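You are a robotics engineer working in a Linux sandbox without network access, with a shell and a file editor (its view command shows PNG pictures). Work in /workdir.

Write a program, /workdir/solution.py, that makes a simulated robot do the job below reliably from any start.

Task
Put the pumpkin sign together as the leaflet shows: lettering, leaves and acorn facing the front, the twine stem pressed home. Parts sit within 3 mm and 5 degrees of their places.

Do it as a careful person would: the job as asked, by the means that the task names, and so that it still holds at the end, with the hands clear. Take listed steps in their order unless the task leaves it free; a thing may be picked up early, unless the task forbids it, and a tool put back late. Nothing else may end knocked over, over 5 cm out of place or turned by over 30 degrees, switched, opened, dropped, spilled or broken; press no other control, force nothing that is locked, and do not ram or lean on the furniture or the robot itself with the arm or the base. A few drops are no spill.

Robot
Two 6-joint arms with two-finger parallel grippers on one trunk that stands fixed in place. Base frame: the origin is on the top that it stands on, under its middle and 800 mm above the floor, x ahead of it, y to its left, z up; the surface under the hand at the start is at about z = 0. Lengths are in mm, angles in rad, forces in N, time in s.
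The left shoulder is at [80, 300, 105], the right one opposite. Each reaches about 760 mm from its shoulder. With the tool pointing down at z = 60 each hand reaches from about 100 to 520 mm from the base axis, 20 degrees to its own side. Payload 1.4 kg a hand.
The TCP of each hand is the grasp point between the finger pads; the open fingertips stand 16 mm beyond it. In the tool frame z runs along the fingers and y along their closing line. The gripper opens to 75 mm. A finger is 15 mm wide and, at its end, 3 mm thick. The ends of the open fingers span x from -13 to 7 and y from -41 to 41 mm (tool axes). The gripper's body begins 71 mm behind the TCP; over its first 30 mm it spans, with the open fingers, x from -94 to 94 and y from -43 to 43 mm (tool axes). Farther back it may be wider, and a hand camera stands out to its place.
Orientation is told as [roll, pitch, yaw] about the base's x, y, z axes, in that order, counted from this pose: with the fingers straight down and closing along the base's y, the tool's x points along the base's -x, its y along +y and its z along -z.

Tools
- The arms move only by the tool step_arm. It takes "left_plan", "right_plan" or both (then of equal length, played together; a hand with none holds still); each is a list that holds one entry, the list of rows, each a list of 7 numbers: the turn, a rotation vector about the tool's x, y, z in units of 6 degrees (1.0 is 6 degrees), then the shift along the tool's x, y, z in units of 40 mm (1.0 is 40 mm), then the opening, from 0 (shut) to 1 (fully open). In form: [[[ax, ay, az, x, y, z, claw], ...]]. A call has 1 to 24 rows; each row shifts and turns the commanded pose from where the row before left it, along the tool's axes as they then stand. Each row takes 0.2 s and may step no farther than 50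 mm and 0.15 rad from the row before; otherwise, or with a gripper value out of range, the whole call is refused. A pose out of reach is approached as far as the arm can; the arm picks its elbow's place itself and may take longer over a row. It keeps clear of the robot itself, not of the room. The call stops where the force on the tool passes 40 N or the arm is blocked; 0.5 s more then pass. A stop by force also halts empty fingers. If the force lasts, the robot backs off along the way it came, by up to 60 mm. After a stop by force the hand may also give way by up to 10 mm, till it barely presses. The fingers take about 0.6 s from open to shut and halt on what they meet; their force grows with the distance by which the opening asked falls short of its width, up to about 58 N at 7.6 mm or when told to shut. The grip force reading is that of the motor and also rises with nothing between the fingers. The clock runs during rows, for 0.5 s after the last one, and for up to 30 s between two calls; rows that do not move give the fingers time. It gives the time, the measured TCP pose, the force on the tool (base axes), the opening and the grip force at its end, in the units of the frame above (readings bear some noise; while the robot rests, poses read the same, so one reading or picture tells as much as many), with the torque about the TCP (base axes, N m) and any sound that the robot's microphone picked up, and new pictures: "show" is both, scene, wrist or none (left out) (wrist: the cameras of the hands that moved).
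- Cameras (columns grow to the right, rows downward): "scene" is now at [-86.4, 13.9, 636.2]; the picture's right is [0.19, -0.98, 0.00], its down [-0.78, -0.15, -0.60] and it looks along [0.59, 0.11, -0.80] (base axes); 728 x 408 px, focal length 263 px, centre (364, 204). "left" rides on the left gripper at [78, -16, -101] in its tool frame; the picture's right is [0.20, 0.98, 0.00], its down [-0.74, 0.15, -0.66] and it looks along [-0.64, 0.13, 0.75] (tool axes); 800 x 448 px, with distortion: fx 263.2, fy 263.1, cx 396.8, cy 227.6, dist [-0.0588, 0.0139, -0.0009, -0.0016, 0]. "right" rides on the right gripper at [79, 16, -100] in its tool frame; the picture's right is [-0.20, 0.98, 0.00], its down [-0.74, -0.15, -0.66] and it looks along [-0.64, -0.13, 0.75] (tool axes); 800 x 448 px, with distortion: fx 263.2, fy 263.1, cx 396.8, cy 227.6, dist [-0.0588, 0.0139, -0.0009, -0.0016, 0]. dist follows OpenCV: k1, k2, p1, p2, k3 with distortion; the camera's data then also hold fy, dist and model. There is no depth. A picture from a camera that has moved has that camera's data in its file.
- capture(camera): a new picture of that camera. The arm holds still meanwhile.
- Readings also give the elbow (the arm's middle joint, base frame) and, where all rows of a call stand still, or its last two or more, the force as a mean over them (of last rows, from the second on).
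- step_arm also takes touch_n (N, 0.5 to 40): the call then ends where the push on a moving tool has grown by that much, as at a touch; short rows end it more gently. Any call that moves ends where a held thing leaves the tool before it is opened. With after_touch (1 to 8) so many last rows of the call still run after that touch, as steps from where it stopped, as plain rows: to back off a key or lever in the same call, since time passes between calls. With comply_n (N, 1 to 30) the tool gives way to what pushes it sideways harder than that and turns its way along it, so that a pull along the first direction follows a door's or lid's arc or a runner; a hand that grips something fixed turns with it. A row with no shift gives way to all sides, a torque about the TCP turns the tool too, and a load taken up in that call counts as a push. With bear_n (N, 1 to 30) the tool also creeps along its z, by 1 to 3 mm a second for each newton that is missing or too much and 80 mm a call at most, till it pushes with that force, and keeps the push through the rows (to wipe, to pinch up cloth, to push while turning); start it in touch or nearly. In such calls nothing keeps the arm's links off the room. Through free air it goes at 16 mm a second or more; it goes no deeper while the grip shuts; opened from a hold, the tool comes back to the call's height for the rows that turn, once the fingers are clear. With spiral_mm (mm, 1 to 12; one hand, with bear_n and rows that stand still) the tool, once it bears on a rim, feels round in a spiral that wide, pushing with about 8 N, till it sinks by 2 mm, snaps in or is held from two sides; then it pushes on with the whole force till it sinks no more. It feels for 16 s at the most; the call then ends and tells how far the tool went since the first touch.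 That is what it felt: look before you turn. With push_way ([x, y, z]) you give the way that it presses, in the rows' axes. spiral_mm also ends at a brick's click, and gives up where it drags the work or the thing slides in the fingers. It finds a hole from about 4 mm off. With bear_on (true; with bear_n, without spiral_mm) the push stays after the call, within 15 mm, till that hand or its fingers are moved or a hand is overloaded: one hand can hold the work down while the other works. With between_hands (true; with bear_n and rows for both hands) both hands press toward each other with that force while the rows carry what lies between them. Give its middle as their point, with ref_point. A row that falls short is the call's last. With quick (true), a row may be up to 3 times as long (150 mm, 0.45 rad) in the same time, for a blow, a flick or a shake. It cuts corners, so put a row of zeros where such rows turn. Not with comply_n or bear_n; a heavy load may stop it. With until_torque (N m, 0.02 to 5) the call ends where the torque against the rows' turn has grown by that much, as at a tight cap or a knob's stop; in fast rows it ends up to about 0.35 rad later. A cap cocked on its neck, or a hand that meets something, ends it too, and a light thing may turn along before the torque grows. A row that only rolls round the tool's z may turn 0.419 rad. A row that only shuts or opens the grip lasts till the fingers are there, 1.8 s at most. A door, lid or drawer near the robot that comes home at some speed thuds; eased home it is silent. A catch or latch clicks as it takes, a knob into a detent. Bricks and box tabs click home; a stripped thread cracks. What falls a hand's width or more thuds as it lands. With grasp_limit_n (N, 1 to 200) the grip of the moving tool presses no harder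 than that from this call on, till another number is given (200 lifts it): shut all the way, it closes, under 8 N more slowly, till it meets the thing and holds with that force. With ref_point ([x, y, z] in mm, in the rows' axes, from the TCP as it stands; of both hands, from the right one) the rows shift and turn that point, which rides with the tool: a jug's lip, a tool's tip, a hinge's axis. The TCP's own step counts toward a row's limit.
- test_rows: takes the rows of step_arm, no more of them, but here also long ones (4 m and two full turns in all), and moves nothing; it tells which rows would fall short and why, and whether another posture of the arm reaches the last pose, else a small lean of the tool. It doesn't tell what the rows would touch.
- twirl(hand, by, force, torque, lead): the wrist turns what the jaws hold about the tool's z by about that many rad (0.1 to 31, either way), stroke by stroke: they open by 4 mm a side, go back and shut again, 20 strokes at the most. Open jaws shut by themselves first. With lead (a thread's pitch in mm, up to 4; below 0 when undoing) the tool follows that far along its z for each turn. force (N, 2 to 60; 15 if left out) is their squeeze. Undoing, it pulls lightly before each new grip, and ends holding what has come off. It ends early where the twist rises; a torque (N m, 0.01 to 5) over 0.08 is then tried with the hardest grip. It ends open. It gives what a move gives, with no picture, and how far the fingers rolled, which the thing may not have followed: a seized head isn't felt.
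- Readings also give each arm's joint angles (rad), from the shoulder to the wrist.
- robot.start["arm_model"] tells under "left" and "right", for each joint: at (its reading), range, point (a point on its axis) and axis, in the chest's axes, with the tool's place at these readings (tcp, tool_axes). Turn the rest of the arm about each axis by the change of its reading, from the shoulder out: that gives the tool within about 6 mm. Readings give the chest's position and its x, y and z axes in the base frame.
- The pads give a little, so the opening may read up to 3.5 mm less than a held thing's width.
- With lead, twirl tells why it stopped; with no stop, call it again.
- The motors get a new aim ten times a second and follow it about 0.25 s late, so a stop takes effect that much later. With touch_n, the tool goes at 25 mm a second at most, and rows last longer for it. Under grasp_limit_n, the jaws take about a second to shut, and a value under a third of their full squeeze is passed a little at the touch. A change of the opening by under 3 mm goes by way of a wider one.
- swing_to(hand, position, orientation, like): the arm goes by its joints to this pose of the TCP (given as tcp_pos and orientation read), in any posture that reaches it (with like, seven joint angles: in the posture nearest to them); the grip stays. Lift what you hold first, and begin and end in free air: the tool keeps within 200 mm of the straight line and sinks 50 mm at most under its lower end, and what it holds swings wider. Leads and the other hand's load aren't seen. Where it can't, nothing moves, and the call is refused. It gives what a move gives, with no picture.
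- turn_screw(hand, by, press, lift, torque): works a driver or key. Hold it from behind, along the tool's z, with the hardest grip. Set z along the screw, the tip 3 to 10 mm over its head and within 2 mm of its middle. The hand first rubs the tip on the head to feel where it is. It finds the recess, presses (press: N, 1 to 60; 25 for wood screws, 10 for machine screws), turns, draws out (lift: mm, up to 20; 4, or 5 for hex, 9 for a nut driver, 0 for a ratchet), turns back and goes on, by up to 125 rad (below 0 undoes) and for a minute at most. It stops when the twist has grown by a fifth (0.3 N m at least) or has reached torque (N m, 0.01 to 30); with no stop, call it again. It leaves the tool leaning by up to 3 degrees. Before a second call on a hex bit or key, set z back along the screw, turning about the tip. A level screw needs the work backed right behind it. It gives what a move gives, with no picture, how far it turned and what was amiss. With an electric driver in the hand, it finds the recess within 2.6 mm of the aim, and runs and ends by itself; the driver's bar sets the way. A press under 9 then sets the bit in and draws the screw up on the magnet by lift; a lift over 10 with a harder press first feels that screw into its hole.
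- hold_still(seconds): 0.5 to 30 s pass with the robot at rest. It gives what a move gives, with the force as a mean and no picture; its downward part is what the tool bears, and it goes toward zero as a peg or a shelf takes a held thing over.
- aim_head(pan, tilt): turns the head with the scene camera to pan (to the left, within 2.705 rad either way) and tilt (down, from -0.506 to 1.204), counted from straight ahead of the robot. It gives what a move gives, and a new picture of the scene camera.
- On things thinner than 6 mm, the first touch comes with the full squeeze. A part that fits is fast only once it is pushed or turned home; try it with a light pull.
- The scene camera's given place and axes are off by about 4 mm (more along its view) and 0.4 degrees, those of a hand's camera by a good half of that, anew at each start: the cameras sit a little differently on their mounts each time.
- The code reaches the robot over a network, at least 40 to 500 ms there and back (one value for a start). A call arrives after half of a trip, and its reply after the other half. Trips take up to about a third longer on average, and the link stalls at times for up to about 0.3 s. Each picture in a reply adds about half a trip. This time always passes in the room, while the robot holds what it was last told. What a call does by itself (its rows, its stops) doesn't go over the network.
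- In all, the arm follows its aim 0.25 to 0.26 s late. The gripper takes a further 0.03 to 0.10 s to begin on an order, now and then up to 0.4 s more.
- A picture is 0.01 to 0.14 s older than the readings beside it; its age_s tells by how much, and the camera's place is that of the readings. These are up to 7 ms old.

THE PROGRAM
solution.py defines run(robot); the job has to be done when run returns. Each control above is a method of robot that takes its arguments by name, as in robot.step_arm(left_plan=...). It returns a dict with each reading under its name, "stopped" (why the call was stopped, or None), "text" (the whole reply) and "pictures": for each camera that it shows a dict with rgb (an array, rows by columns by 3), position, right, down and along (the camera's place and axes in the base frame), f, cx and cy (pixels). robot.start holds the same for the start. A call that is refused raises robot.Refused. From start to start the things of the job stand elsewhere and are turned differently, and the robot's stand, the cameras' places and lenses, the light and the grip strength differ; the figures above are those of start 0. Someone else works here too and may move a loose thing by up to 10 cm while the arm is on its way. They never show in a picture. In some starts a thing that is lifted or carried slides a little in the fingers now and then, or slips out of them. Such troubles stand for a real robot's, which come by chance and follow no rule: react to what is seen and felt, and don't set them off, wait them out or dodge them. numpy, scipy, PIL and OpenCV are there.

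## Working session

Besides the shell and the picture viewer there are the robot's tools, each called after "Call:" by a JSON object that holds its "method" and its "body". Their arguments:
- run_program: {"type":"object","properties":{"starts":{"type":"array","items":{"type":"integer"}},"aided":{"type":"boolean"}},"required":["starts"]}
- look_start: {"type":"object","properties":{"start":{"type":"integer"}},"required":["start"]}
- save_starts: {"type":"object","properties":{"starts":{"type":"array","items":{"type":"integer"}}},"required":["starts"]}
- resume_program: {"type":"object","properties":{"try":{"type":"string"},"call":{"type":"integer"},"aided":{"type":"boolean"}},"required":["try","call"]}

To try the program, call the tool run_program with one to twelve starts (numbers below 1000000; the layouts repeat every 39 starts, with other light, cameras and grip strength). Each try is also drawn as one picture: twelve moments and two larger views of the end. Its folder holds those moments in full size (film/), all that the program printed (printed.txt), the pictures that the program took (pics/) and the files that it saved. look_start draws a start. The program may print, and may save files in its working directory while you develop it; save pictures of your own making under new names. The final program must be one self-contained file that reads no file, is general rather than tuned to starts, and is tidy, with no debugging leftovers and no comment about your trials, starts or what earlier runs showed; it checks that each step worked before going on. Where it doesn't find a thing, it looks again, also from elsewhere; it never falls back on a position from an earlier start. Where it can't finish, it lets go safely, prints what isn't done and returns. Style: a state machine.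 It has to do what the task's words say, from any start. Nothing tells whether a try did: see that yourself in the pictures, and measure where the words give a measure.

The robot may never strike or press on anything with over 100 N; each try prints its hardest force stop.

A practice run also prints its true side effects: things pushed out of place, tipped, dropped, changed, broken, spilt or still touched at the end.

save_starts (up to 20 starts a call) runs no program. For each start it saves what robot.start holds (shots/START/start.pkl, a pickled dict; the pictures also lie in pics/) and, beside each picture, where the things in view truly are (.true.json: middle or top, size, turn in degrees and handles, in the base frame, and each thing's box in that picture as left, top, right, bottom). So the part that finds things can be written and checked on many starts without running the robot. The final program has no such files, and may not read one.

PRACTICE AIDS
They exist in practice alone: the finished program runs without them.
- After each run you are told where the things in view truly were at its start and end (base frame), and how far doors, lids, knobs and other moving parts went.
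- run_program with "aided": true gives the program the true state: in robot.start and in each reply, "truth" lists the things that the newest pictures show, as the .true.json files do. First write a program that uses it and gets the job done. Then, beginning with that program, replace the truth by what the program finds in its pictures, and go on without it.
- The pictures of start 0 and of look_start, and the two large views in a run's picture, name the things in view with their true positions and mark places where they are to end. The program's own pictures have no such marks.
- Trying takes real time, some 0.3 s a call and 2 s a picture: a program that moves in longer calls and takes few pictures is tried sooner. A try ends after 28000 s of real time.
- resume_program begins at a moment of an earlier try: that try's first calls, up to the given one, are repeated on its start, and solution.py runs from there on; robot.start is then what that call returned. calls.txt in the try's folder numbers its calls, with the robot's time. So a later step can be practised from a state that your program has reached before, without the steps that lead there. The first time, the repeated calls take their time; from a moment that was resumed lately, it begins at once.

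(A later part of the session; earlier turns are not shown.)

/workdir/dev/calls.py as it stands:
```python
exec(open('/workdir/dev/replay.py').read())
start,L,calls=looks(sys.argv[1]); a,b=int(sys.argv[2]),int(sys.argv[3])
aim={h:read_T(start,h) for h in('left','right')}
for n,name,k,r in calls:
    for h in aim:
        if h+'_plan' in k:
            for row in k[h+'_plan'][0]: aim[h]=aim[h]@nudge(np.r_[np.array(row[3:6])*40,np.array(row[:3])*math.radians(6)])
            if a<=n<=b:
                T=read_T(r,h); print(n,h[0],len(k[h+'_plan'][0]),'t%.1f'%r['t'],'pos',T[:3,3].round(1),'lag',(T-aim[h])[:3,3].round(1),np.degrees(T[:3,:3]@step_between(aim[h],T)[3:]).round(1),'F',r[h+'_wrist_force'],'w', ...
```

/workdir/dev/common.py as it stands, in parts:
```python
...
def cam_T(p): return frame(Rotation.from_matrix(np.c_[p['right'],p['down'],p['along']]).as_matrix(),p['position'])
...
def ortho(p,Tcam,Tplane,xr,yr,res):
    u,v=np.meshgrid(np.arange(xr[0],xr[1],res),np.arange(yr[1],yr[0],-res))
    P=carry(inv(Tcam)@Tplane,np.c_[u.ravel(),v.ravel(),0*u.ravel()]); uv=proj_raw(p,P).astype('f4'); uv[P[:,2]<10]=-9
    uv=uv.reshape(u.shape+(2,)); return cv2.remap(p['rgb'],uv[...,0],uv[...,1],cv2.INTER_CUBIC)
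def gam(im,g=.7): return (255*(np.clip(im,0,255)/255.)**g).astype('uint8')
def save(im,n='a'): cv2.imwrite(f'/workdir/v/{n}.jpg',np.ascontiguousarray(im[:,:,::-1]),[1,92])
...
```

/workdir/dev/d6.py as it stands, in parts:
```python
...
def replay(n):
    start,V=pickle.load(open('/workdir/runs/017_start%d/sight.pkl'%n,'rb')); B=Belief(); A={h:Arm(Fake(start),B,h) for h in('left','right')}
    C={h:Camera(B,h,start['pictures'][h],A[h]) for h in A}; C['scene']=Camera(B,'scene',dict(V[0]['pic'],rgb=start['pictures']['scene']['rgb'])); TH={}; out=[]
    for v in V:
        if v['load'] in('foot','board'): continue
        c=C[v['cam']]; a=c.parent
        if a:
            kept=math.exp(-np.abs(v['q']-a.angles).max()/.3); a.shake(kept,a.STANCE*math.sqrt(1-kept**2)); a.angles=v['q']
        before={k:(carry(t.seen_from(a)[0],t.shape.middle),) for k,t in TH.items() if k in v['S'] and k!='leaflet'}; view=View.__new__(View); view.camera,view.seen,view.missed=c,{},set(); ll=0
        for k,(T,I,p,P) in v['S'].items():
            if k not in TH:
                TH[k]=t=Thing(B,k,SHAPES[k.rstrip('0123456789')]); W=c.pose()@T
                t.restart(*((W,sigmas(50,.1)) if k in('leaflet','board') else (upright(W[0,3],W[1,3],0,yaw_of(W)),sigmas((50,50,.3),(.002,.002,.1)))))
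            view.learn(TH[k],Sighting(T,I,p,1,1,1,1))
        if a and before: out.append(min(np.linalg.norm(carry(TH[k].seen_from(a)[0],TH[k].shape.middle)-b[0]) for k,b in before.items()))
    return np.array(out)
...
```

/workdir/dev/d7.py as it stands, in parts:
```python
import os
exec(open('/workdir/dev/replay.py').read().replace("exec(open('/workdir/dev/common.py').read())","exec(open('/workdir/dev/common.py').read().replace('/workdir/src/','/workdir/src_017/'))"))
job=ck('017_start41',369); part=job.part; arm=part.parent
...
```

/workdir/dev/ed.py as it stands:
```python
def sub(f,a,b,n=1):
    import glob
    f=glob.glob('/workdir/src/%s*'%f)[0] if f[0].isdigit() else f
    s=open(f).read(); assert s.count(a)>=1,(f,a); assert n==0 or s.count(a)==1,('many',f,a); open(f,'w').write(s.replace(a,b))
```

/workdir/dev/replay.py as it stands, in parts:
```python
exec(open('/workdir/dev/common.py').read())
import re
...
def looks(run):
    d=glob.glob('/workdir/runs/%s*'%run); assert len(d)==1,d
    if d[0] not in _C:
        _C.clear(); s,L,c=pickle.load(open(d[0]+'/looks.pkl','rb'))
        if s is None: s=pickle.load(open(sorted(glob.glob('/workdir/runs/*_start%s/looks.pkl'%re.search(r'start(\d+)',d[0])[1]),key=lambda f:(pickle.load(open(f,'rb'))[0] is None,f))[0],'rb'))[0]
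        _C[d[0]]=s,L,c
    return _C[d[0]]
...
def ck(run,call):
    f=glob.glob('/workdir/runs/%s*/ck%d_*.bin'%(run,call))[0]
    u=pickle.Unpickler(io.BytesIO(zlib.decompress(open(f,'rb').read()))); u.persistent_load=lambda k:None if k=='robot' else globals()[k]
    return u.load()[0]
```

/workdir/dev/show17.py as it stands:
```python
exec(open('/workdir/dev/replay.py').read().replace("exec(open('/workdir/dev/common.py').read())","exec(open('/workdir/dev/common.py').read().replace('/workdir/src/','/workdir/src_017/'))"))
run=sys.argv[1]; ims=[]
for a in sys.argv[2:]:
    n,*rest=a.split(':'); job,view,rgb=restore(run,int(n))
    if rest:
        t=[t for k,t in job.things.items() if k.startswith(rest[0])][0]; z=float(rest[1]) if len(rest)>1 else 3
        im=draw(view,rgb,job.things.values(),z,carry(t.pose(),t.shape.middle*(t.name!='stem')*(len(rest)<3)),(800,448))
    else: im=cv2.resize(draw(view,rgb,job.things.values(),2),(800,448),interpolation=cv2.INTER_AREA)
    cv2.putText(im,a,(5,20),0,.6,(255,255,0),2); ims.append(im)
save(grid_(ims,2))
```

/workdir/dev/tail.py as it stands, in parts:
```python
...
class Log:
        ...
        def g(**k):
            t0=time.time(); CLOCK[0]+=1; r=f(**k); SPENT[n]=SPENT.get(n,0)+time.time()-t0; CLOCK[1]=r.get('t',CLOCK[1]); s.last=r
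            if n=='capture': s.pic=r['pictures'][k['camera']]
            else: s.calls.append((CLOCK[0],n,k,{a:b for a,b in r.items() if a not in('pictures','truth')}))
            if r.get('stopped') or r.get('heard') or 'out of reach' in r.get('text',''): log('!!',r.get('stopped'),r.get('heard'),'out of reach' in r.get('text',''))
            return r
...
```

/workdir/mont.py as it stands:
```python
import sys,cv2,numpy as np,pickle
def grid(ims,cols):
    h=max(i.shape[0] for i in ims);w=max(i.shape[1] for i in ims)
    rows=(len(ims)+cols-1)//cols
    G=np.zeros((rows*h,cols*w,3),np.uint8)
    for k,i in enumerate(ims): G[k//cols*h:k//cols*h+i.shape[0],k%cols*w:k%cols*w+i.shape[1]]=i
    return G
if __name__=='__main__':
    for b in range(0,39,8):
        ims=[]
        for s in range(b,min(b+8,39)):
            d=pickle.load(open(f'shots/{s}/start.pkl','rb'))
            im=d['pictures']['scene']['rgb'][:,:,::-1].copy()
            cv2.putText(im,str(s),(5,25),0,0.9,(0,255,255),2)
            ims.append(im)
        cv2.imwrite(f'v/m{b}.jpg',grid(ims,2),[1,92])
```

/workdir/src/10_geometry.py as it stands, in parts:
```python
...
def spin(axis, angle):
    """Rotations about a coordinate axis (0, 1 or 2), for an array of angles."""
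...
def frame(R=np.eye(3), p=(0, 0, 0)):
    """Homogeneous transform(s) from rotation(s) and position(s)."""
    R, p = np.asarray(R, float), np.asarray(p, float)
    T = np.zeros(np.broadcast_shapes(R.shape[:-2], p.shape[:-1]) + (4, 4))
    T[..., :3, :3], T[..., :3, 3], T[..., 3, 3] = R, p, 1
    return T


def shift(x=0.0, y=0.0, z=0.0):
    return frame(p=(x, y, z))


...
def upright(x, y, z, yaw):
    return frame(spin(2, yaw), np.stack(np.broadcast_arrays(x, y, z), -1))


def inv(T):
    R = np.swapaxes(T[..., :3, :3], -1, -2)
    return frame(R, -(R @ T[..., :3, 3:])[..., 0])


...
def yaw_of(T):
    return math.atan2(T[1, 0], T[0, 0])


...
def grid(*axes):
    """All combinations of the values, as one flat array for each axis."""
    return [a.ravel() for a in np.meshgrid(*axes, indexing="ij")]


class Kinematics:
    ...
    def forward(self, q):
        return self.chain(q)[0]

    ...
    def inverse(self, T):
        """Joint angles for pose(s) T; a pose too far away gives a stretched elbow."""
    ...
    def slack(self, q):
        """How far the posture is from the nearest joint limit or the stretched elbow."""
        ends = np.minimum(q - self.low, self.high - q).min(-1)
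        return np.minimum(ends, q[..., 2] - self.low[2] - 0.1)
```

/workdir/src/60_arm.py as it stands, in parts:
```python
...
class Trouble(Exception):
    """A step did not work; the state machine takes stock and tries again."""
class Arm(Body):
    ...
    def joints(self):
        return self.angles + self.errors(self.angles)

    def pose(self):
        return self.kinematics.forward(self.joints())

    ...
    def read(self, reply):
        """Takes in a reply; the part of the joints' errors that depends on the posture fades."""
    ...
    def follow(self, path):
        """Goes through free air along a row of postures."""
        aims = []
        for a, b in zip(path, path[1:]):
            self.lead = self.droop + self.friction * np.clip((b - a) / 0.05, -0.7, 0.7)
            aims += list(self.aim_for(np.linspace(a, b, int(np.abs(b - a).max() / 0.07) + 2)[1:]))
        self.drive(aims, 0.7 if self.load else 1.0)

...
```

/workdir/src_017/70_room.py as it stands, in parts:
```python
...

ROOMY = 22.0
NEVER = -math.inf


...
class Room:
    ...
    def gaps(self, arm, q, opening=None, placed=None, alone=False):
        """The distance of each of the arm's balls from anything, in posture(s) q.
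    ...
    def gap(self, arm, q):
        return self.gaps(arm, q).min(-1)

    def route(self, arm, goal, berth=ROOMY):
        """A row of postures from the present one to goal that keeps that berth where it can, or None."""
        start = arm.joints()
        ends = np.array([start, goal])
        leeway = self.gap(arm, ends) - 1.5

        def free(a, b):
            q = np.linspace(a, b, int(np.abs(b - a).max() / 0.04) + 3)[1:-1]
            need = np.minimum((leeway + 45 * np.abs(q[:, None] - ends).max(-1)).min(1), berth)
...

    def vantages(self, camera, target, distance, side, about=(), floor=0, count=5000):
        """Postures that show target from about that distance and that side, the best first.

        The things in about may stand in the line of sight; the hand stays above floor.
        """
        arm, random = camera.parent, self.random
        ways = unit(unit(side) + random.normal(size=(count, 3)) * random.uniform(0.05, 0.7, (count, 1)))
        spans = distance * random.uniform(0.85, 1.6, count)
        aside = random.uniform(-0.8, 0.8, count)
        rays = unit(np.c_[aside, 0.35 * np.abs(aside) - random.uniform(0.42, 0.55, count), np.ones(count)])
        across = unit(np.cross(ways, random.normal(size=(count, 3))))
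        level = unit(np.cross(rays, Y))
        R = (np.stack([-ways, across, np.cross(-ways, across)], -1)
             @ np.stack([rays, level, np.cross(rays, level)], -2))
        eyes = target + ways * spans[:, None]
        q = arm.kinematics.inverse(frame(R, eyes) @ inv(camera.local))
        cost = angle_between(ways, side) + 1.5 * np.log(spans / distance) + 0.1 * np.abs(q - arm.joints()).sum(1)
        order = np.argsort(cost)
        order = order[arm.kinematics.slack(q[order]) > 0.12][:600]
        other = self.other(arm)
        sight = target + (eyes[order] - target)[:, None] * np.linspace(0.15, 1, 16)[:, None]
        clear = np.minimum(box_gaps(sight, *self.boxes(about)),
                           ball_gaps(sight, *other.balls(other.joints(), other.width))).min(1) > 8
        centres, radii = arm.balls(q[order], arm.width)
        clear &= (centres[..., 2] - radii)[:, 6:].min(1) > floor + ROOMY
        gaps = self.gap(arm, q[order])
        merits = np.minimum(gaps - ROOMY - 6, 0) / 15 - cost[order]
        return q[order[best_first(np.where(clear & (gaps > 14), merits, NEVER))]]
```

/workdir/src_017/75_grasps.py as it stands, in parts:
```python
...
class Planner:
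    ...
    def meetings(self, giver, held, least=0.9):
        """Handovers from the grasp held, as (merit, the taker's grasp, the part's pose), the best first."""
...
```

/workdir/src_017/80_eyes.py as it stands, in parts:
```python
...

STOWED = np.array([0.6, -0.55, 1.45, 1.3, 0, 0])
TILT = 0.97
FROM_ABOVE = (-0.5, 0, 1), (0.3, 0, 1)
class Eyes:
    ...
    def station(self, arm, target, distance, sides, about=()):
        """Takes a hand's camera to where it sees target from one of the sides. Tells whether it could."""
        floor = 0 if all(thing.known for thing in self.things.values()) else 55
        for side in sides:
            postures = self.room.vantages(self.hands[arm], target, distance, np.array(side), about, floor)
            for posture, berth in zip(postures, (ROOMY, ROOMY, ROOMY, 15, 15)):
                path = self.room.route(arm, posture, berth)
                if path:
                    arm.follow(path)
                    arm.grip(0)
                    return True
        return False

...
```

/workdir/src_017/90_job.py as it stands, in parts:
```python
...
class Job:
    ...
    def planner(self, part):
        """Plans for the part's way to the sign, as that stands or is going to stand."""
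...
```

View /workdir/v/a.jpg

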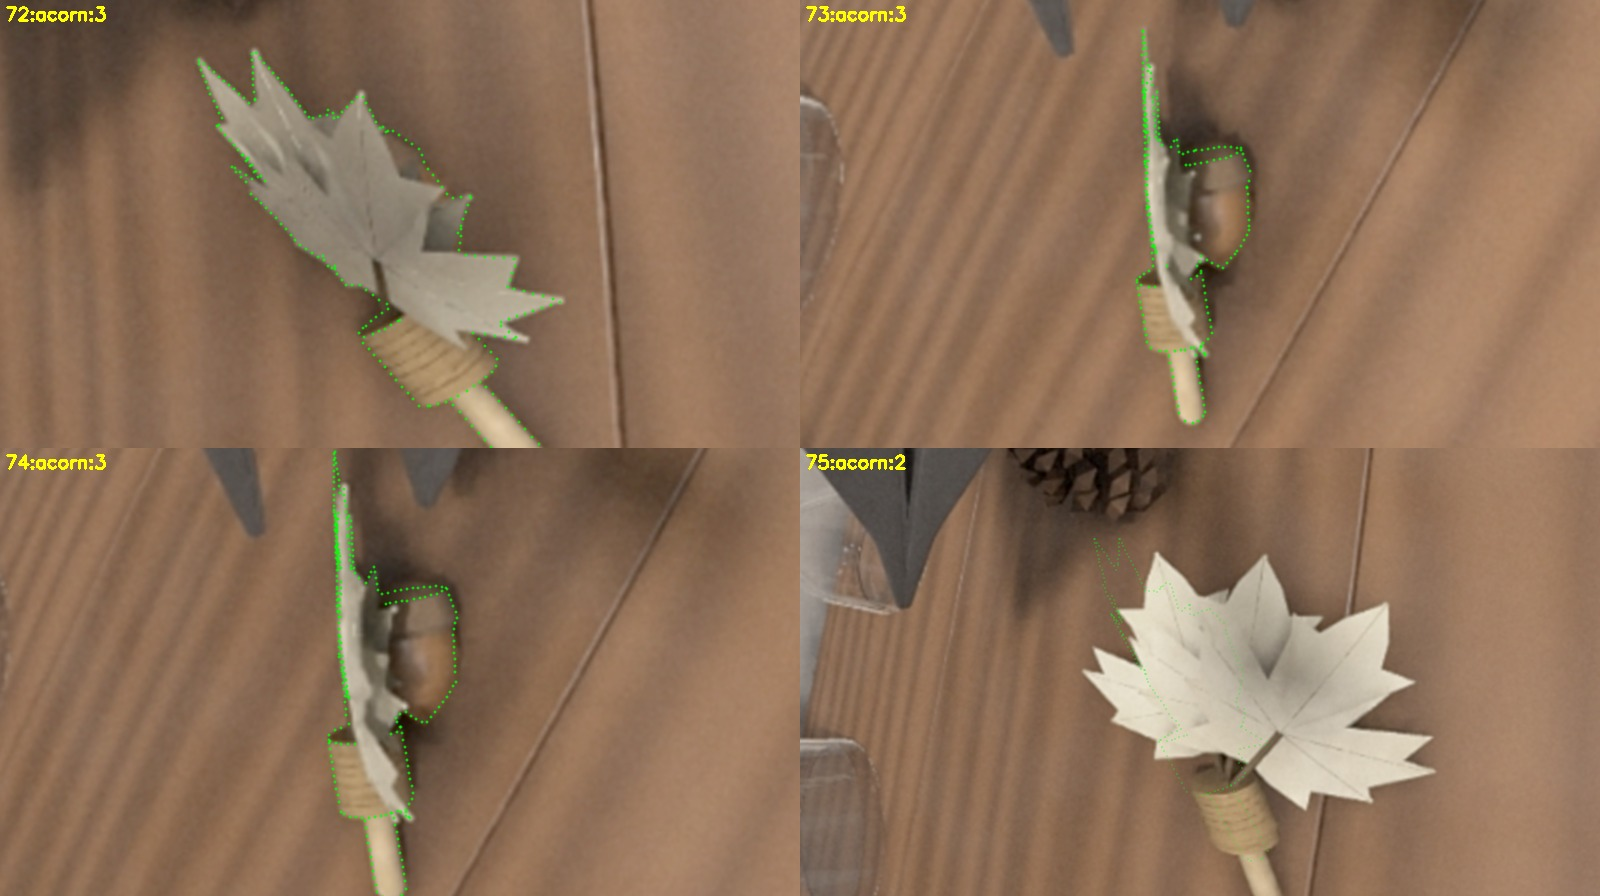

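```bash
cd /workdir && python dev/show17.py 017_start59 2 71 73 75; grep "acorn" runs/017_start59/log.txt | grep discover | tail -5; python dev/calls.py 017_start59 273 288 2>&1 | cut -c1-170
```

```text
  35  96    discover acorn spray 0.54 0.2 0.84 [465.34 236.34  38.75] [-0.72 -0.51  0.47]
  49 152    discover acorn spray 0.57 0.26 0.85 [465.06 244.48  35.69] [-0.73 -0.56  0.39]
  52 162    discover acorn spray 0.61 0.31 0.73 [474.52 226.37  26.61] [-0.88 -0.38  0.3 ]
  59 204    discover acorn spray 0.82 0.41 1.0 [ 608.95 -147.31   25.87] [-0.63  0.71  0.31]
 301 559    discover acorn spray 0.92 0.59 1.0 [ 588.14 -145.13   25.15] [0.34 0.85 0.41]
274 r 3 t519.8 pos [ 593.6 -155.7   61.6] lag [-3.9 -1.2  4.6] [0.4 0.1 0.1] F [-4.2, 0.6, -1.3] w 26.0 
275 r 1 t520.8 pos [ 596.1 -158.6   58.7] lag [-3.5  1.2  5.4] [ 0.5 -0.1  0.3] F [1.2, 0.7, 0.9] w 26.0 
276 r 1 t521.7 pos [ 597.1 -155.6   58.7] lag [-1.3 -1.2  7.4] [ 0.2 -0.5 -0.1] F [-8.0, -0.4, 0.0] w 26.0 
279 r 2 t524.7 pos [ 600.9 -145.3   59.2] lag [-1.2 -1.7 15.8] [ 0.8 -1.1 -0.1] F [-12.3, -1.2, 2.3] w 26.0 
280 r 1 t525.8 pos [ 601.3 -143.7   59.2] lag [ 3.5  1.9 28.2] [ 1.9 -2.8  0.3] F [-7.4, -1.0, 4.0] w 25.6 
281 r 1 t526.7 pos [ 601.3 -143.1   58.7] lag [ 6.7  4.3 39.3] [ 2.9 -4.2  0.6] F [4.3, -0.8, 7.7] w 25.6 
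282 r 2 t527.8 pos [ 605.2 -133.2   60.5] lag [ 1.6  5.5 27.3] [ 2.6 -2.6  0.9] F [3.8, 0.6, 2.9] w 26.0 
283 r 2 t528.8 pos [ 605.9 -136.3   58.5] lag [ 7.7 10.3 43.2] [ 3.8 -5.1  1.4] F [4.7, -0.4, 8.1] w 25.6 
284 r 1 t529.7 pos [ 605.  -135.9   57.8] lag [11.2 11.1 50.9] [ 4.6 -6.3  1.4] F [-2.3, 0.8, 8.2] w 25.6 
285 r 1 t530.7 pos [ 591.6 -141.1   30.9] lag [ 2.4  6.8 30.4] [ 3.1 -3.2  0.9] F [-11.6, 0.6, 3.9] w 26.4 
286 r 4 t532.4 pos [ 585.4 -150.2   33.6] lag [ 1.9  2.6 -7.3] [ 0.1 -0.2  0.1] F [-3.6, 0.9, -0.5] w 26.0 
287 r 3 t533.6 pos [ 578.8 -171.9   55.5] lag [ -0.3   0.6 -11.7] [-0.3  1.1 -0.3] F [3.2, -0.9, -1.6] w 26.0 
288 r 14 t537.8 pos [ 622.2 -133.9  101.6] lag [ 0.4 -1.2 11.8] [ 0.1 -1.1  0.2] F [1.2, -1.5, 1.9] w 26.0 
```

View /workdir/v/a.jpg

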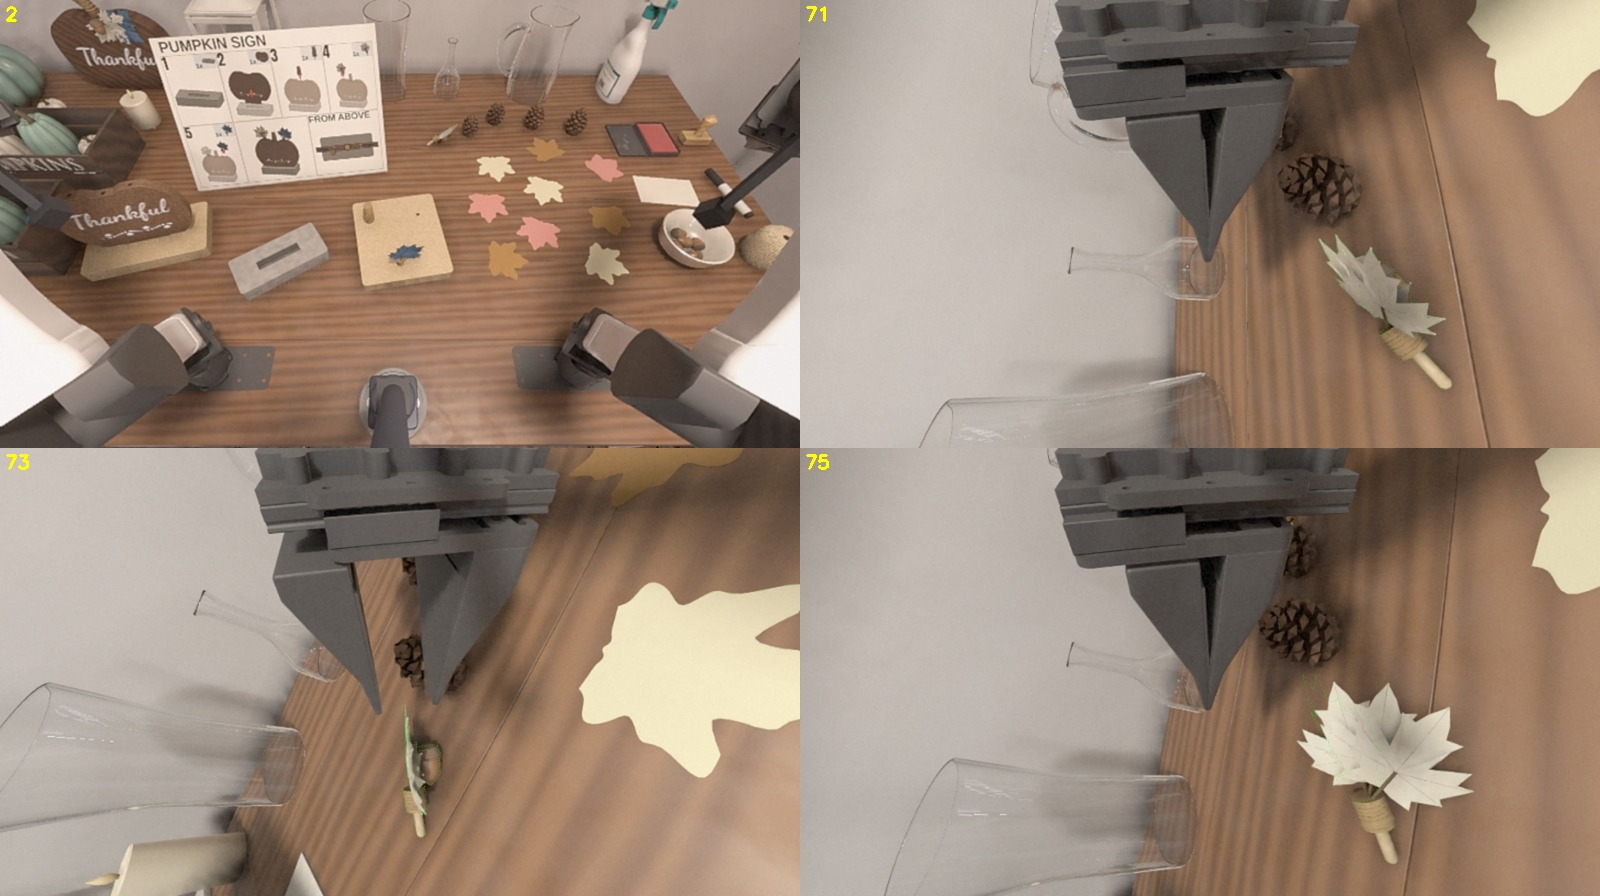

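```bash
cd /workdir && cat > dev/d8.py <<'E'
exec(open('/workdir/dev/replay.py').read())
ims=[]
for s in (45,54,58,59,64,67,41,60):
    start,L,calls=looks('017_start%d'%s); l=L[2]; pic=dict(l['pic'],rgb=cv2.imdecode(l['jpg'],1)); th=l['things']; F=th['leaflet'][2]
    P=frame(spin(2,-math.pi/2),(F[0,3],F[1,3],15))
    im=np.ascontiguousarray(gam(ortho(pic,cam_T(pic),P,(-200,1000),(-350,330),1.5)))
    for v in range(-200,1000,100): cv2.line(im,(int((v+200)/1.5),0),(int((v+200)/1.5),8),(0,255,0))
    for v in range(-300,330,100): cv2.line(im,(0,int((330-v)/1.5)),(8,int((330-v)/1.5)),(0,255,0))
    cv2.putText(im,'%d leaflet %d %d yaw %d tray %d %d'%(s,*F[:2,3],np.degrees(yaw_of(F)),*th['tray'][2][:2,3]),(5,440),0,.6,(255,255,0),2); ims.append(im)
save(grid_(ims,2))
E
python dev/d8.py
```

```text
(no output)
```

View /workdir/v/a.jpg

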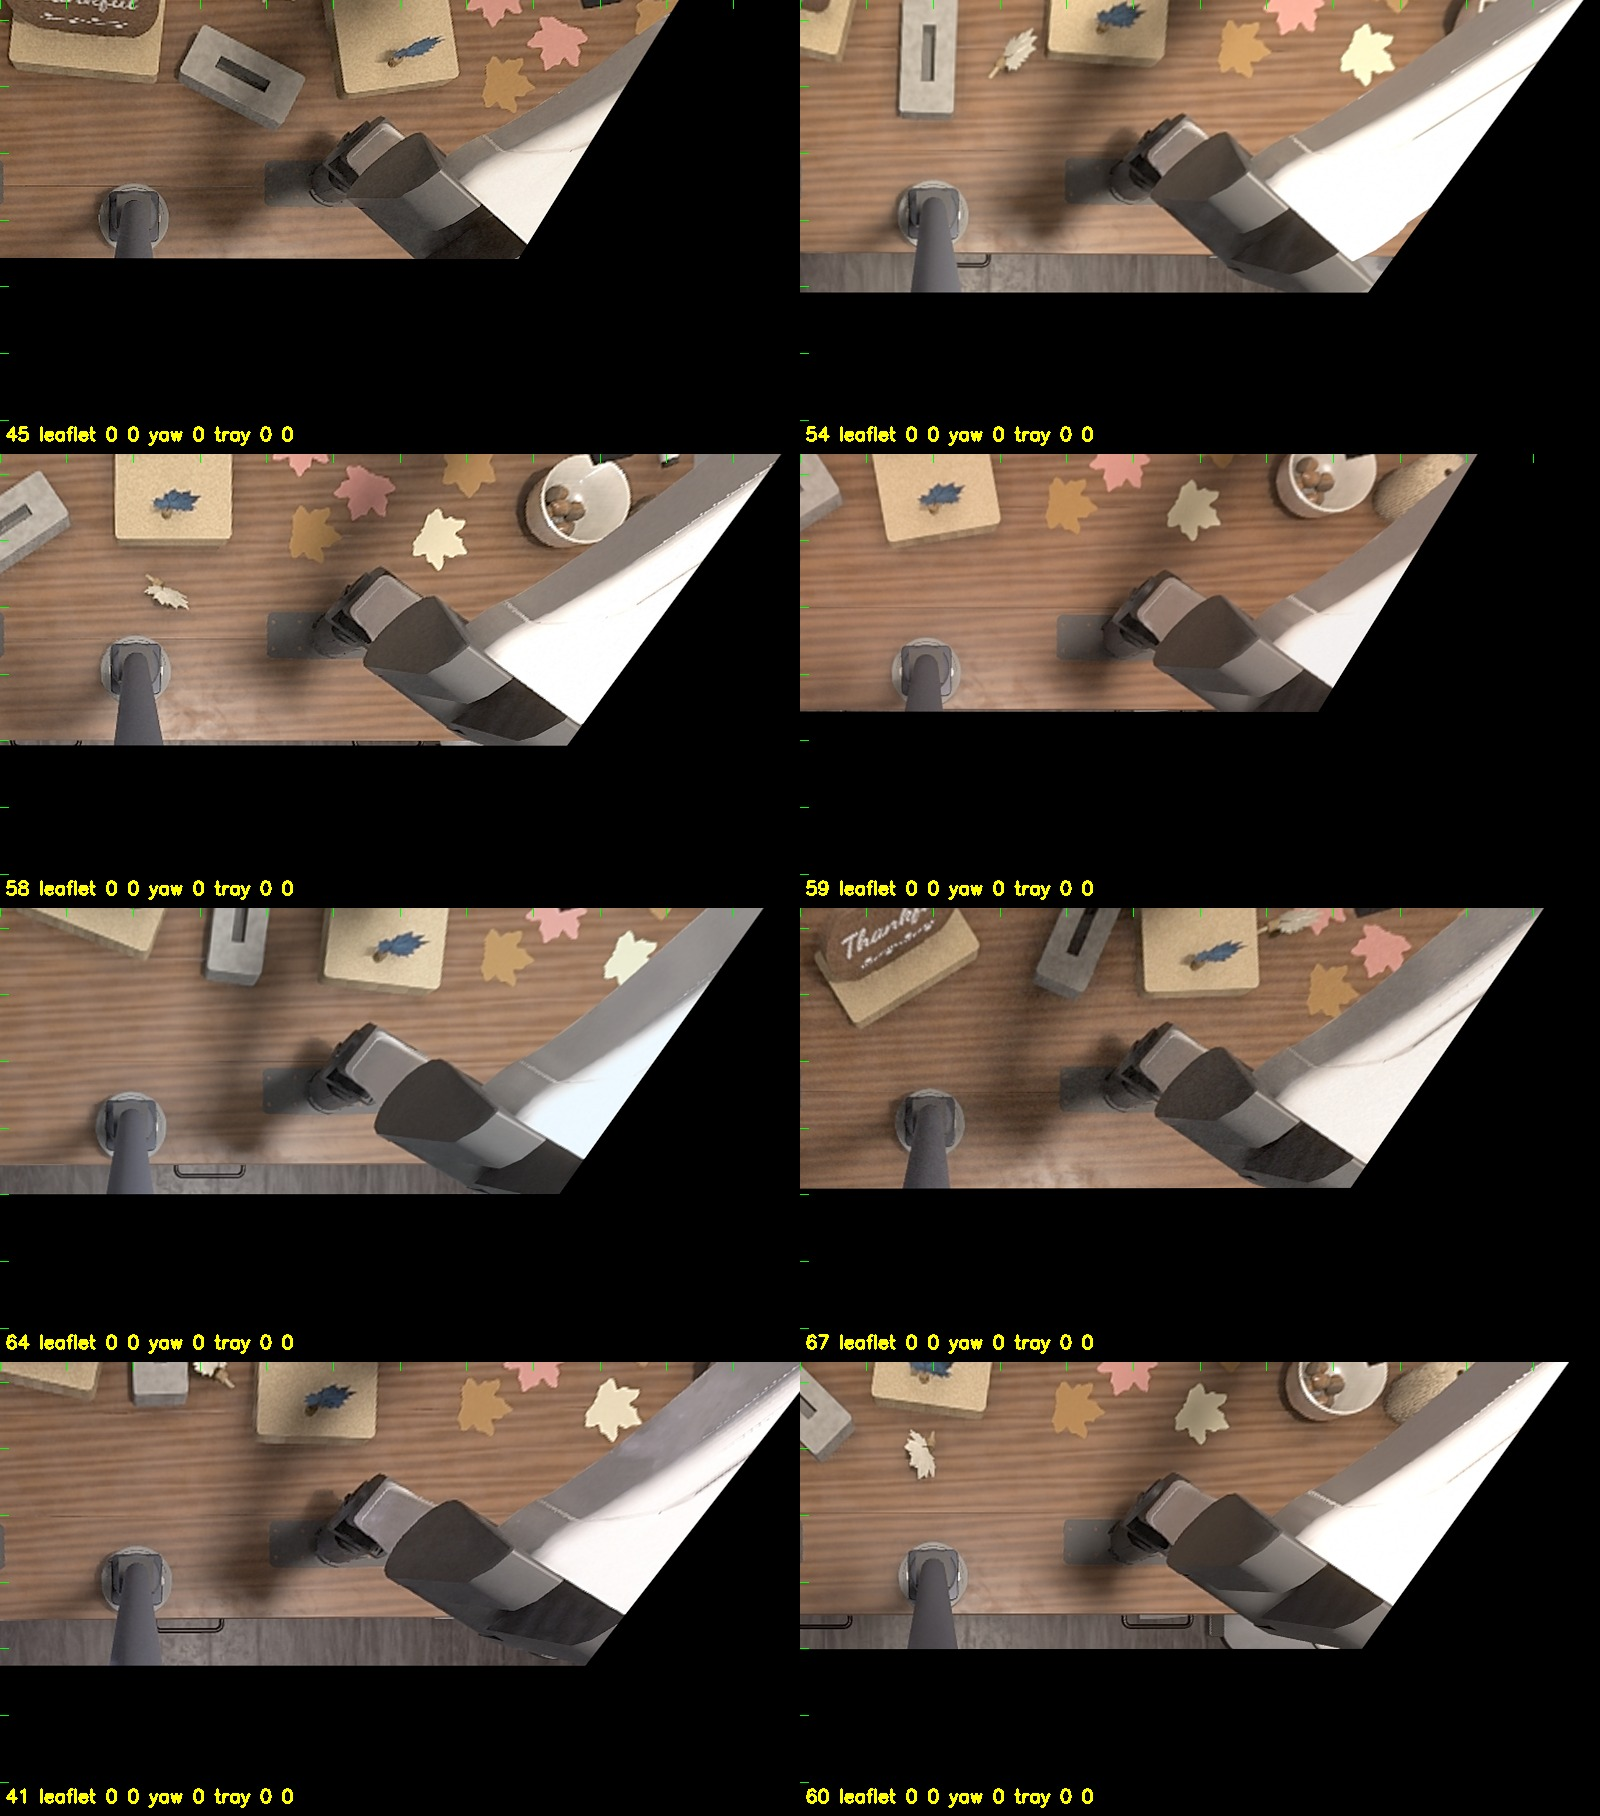

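```bash
cd /workdir && sed -i "s/th=l\['things'\]/th=L[3]['things']/; s/(-200,1000),(-350,330),1.5/(-200,1000),(-250,330),1.5/; s/(5,440)/(5,370)/; s/(45,54,58,59,64,67,41,60)/(54,58,59,64,41,60)/" dev/d8.py && python dev/d8.py
```

```text
(no output)
```

View /workdir/v/a.jpg

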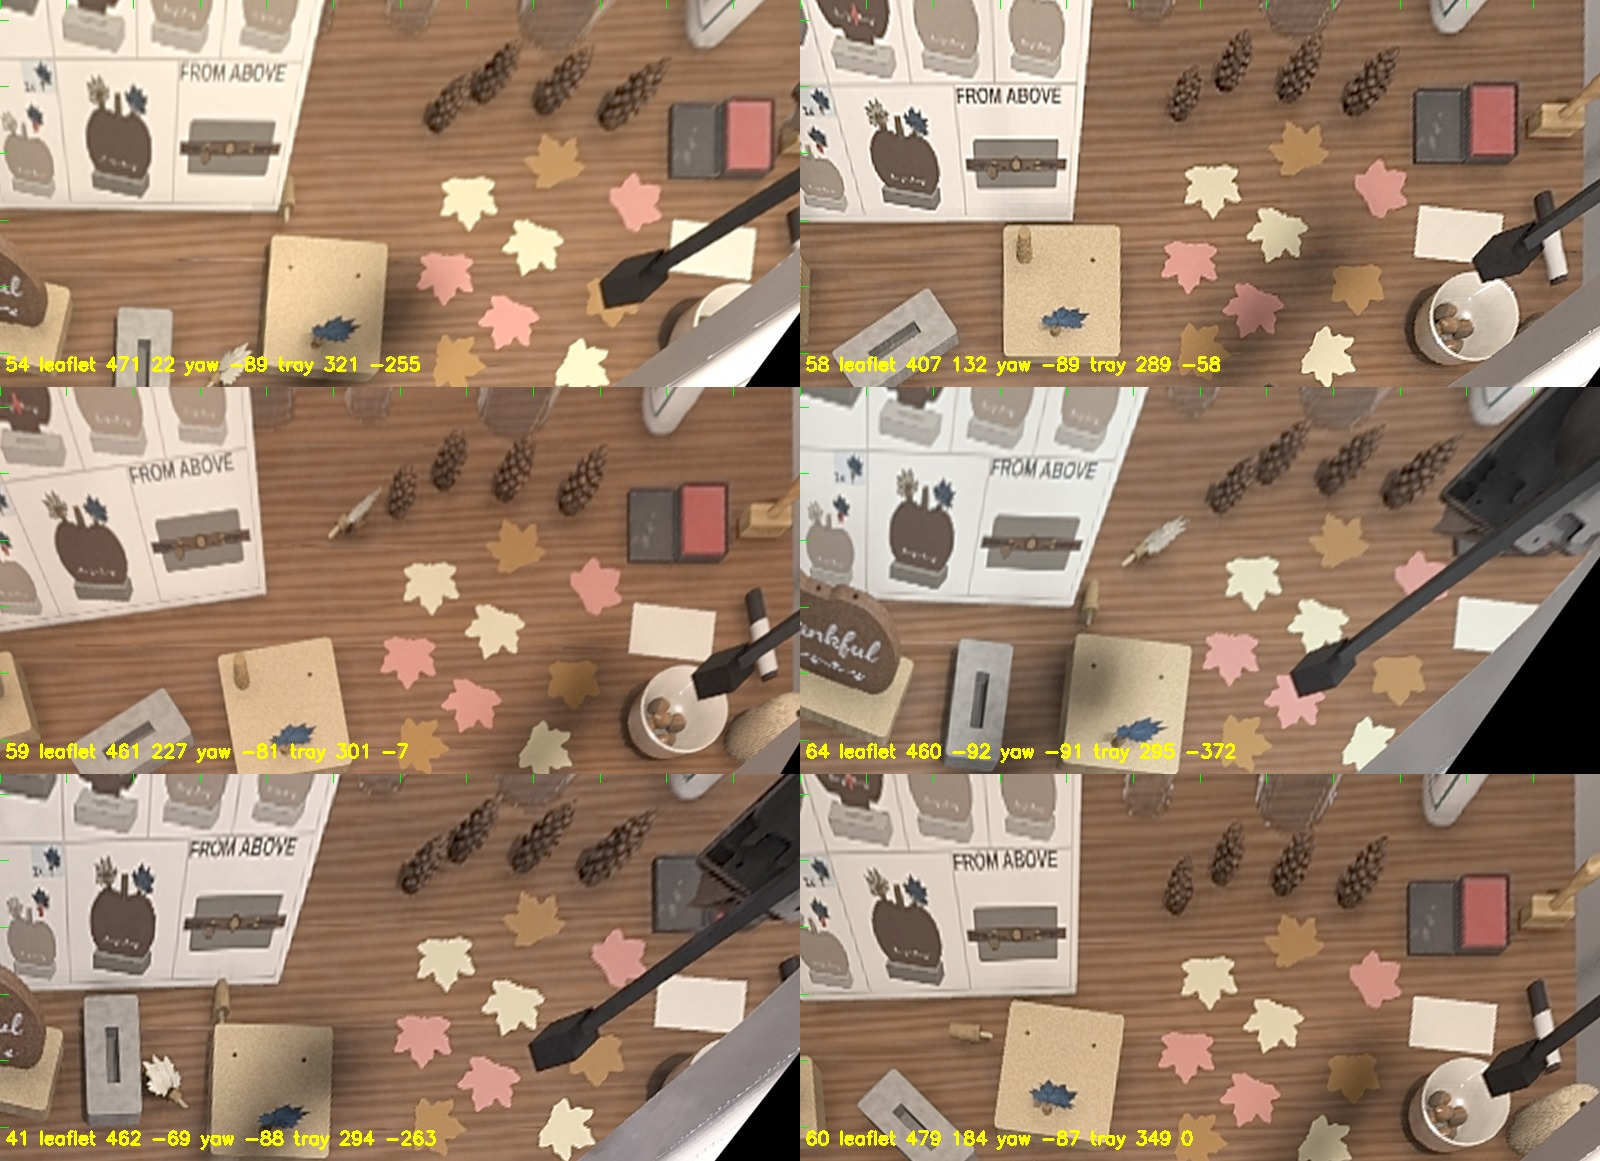

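```bash
cd /workdir && cat > dev/d7.py <<'E'
import os
exec(open('/workdir/dev/replay.py').read().replace("exec(open('/workdir/dev/common.py').read())","exec(open('/workdir/dev/common.py').read().replace('/workdir/src/','/workdir/src_017/'))"))
def why(job,arm):
    q=arm.joints(); T=arm.pose(); print('q',q,'T',T[:3,3],T[:3,2],'slack',arm.kinematics.slack(q)); g=job.room.gaps(arm,q); print(g.argmin(),g.min(),len(g))
    for up in (10,25,60,110,160):
        for back in (0,30,70):
            w=arm.kinematics.inverse(shift(z=up)@T@shift(z=-back)); g=job.room.gaps(arm,w); print((up,back),'%.2f %.0f[%d]'%(arm.kinematics.slack(w),g.min(),g.argmin()),end=' | ')
        print()
job=ck('017_start41',369); why(job,job.part.parent)
print({k:t.pose()[:3,3] for k,t in job.things.items()})
E
python dev/d7.py; grep -n -B8 "no free way" runs/017_start58/log.txt | cut -c1-170 | head -30
```

```text
q [-1.447 -0.28   2.476  0.904 -0.448  0.743] T [177.579 156.13   51.877] [ 0.435  0.017 -0.9  ] slack 0.5782043865524416
14 18.812522888183594 124
(10, 0) 0.58 19[14] | (10, 30) 0.43 33[14] | (10, 70) 0.24 29[8] | 
(25, 0) 0.52 20[14] | (25, 30) 0.37 36[10] | (25, 70) 0.18 29[8] | 
(60, 0) 0.36 27[37] | (60, 30) 0.22 36[10] | (60, 70) 0.04 29[8] | 
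(110, 0) 0.16 35[96] | (110, 30) 0.03 36[10] | (110, 70) -0.15 29[8] | 
(160, 0) -0.03 43[10] | (160, 30) -0.16 36[10] | (160, 70) -0.34 29[8] | 
{'tray': array([ 294.875, -266.409,    0.439]), 'foot': array([199.524,   3.125,   0.468]), 'rest': array([353.871, 154.798,  -0.284]), 'board': array([199.741,   2.984,  13.13 ]), 'leaf spray': array([ 235.537, -253.589,   25.859]), 'acorn spray': array([181.026, 153.543,  40.101]), 'stem': array([200.772,   3.163, 165.49 ]), 'leaflet': array([467.325, -76.26 ,   3.868])}
87- 163 424 set down [ 1.45 -0.24  2.17 -0.   -0.    0.  ] [ 0.5 -2.6  6.8]
88- 169 430    look 37 left tray:0.80/0.47/2.0 foot:0.94/0.52/3.1 leaf:0.89/0.21/2.2 stem:0.94/0.44/1.6 
89- 169 430 STATE choose foot
90- 169 430 STATE fetch board
91- 174 442    look 38 left rest:0.66/0.20/7.7 MISSED board
92- 177 446    discover rest 0.81 0.31 0.86 [247.17 472.2   20.46] [-0.   -0.01  1.  ]
93- 177 446    look 39 left rest:0.80/0.31/30.0 board:0.86/0.19/29.4 leafl:1.00/0.95/2.7 
94- 177 446 pick (np.float64(0.9992079889287819), 'left', 18)
95: 178 450 TROUBLE the left arm finds no free way
```

```bash
cd /workdir && python - <<'E'
exec(open('dev/ed.py').read())
s=open('src/70_room.py').read()
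a=s.index('    def route(self'); b=s.index('    def vantages(')
s=s[:a]+'''    def vias(self, arm, ends, count=400):
        """Postures between the two ends, or drawn back from them; those on the shortest way first."""
        share, spread = self.random.uniform(0, 1, (count, 1)).round(1), self.random.uniform(0.05, 0.6, (count, 1))
        vias = ends[0] + share * (ends[1] - ends[0]) + (0, -0.25, -0.1, 0, 0, 0) + spread * self.random.normal(size=(count, 6))
        backs, ups = grid((0, 30, 70), (0, 25, 60, 110))
        poses = upright(0, 0, ups, 0 * ups) @ arm.kinematics.forward(ends)[:, None] @ upright(0, 0, -backs, 0 * backs)
        vias = np.r_[vias, arm.kinematics.inverse(poses).reshape(-1, 6), [STOWED * (arm.side, 1, 1, 1, 1, 1)]]
        vias = vias[arm.kinematics.slack(vias) > 0.06]
        return vias[np.argsort(np.linalg.norm(vias[:, None] - ends, axis=2).sum(1))]

    def route(self, arm, goal, berths=(ROOMY, 15, 9)):
        """A row of postures from the present one to goal, or None.

        It keeps the widest of the berths that it can; trees of free moves grow from both ends until they meet.
        """
        ends = np.array([arm.joints(), goal])
        leeway = self.gap(arm, ends) - 1.5

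        def free(a, b):
            q = np.linspace(a, b, int(np.abs(b - a).max() / 0.04) + 3)[1:-1]
            need = np.minimum((leeway + 45 * np.abs(q[:, None] - ends).max(-1)).min(1), berth)
            return all(np.all(self.gap(arm, q[k::step]) > need[k::step]) for k, step in ((0, 5), (0, 1)))

        def branch(tree, via):
            near = sorted(tree[1:], key=lambda path: np.abs(path[-1] - via).max())[:2]
            return next((path + [via] for path in tree[:1] + near if free(path[-1], via)), None)

        for berth in berths if arm.kinematics.slack(goal) > -0.02 and leeway[1] > -4 else ():
            if free(*ends):
                return list(ends)
            trees, vias = ([[ends[0]]], [[goal]]), self.vias(arm, ends)
            for via in vias[self.gap(arm, vias) > berth]:
                branches = [branch(tree, via) for tree in trees]
                if all(branches):
                    return branches[0] + branches[1][-2::-1]
                for tree, path in zip(trees, branches):
                    tree += [path] * bool(path)
        return None

    def travel(self, arm, goal):
        path = self.route(arm, goal)
        if not path:
            raise Trouble(f"the {arm.name} arm finds no free way")
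        arm.follow(path)

'''+s[b:]
open('src/70_room.py','w').write(s)
sub('70','''ROOMY = 22.0
''','''ROOMY = 22.0
STOWED = np.array([0.6, -0.55, 1.45, 1.3, 0, 0])
''')
sub('80','''STOWED = np.array([0.6, -0.55, 1.45, 1.3, 0, 0])
''','')
sub('80','path = self.room.route(arm, posture, berth)','path = self.room.route(arm, posture, [berth])')
sub('80','zip(postures, (ROOMY, ROOMY, ROOMY, 15, 15))','zip(postures, (ROOMY, ROOMY, 15, 15))')
E
cat > dev/d7.py <<'E'
exec(open('/workdir/dev/replay.py').read())
def ck17(run,call):
    job=ck(run,call); B=job.eyes.belief
    for a in job.arms:
        a.kinematics.tilt=np.eye(3); a.nominal=a.kinematics; a.FLEX=np.zeros(6)
    return job
if __name__=='__main__':
  job=ck17('017_start41',369); part=job.part; arm=part.parent; held=arm.grasp._replace(pose=inv(part.local)); P=job.planner(part)
  for m,g,T in list(P.meetings(arm,held,.9))[:6]:
    q=arm.kinematics.inverse(T@held.pose); t=time.time(); r=job.room.route(arm,q,[22]); print(round(m,2),T[:3,3],r and len(r),r and sum(np.abs(a-b).max() for a,b in zip(r,r[1:])),np.abs(q-arm.joints()).max(),time.time()-t)
E
python dev/d7.py
```

```text
2.62 [438.294 -19.788 359.864] 8 3.3085589049601847 2.058642309288877 1.3868918418884277
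2.62 [385.373 -86.732 380.059] 7 3.1284745125104134 2.4206255790402547 1.6242847442626953
2.62 [383.214  85.536 401.274] 11 4.2839647000261785 2.051024701036551 1.60325288772583
2.6 [345.705  55.648 374.07 ] 8 3.0146501405606574 2.0501923502556756 1.380232572555542
2.6 [367.372  84.587 382.556] 4 3.486799237472905 2.306497535610021 1.7821145057678223
2.6 [361.621  53.414 390.358] 6 2.9377447331892315 1.940540819915617 1.8454689979553223
```

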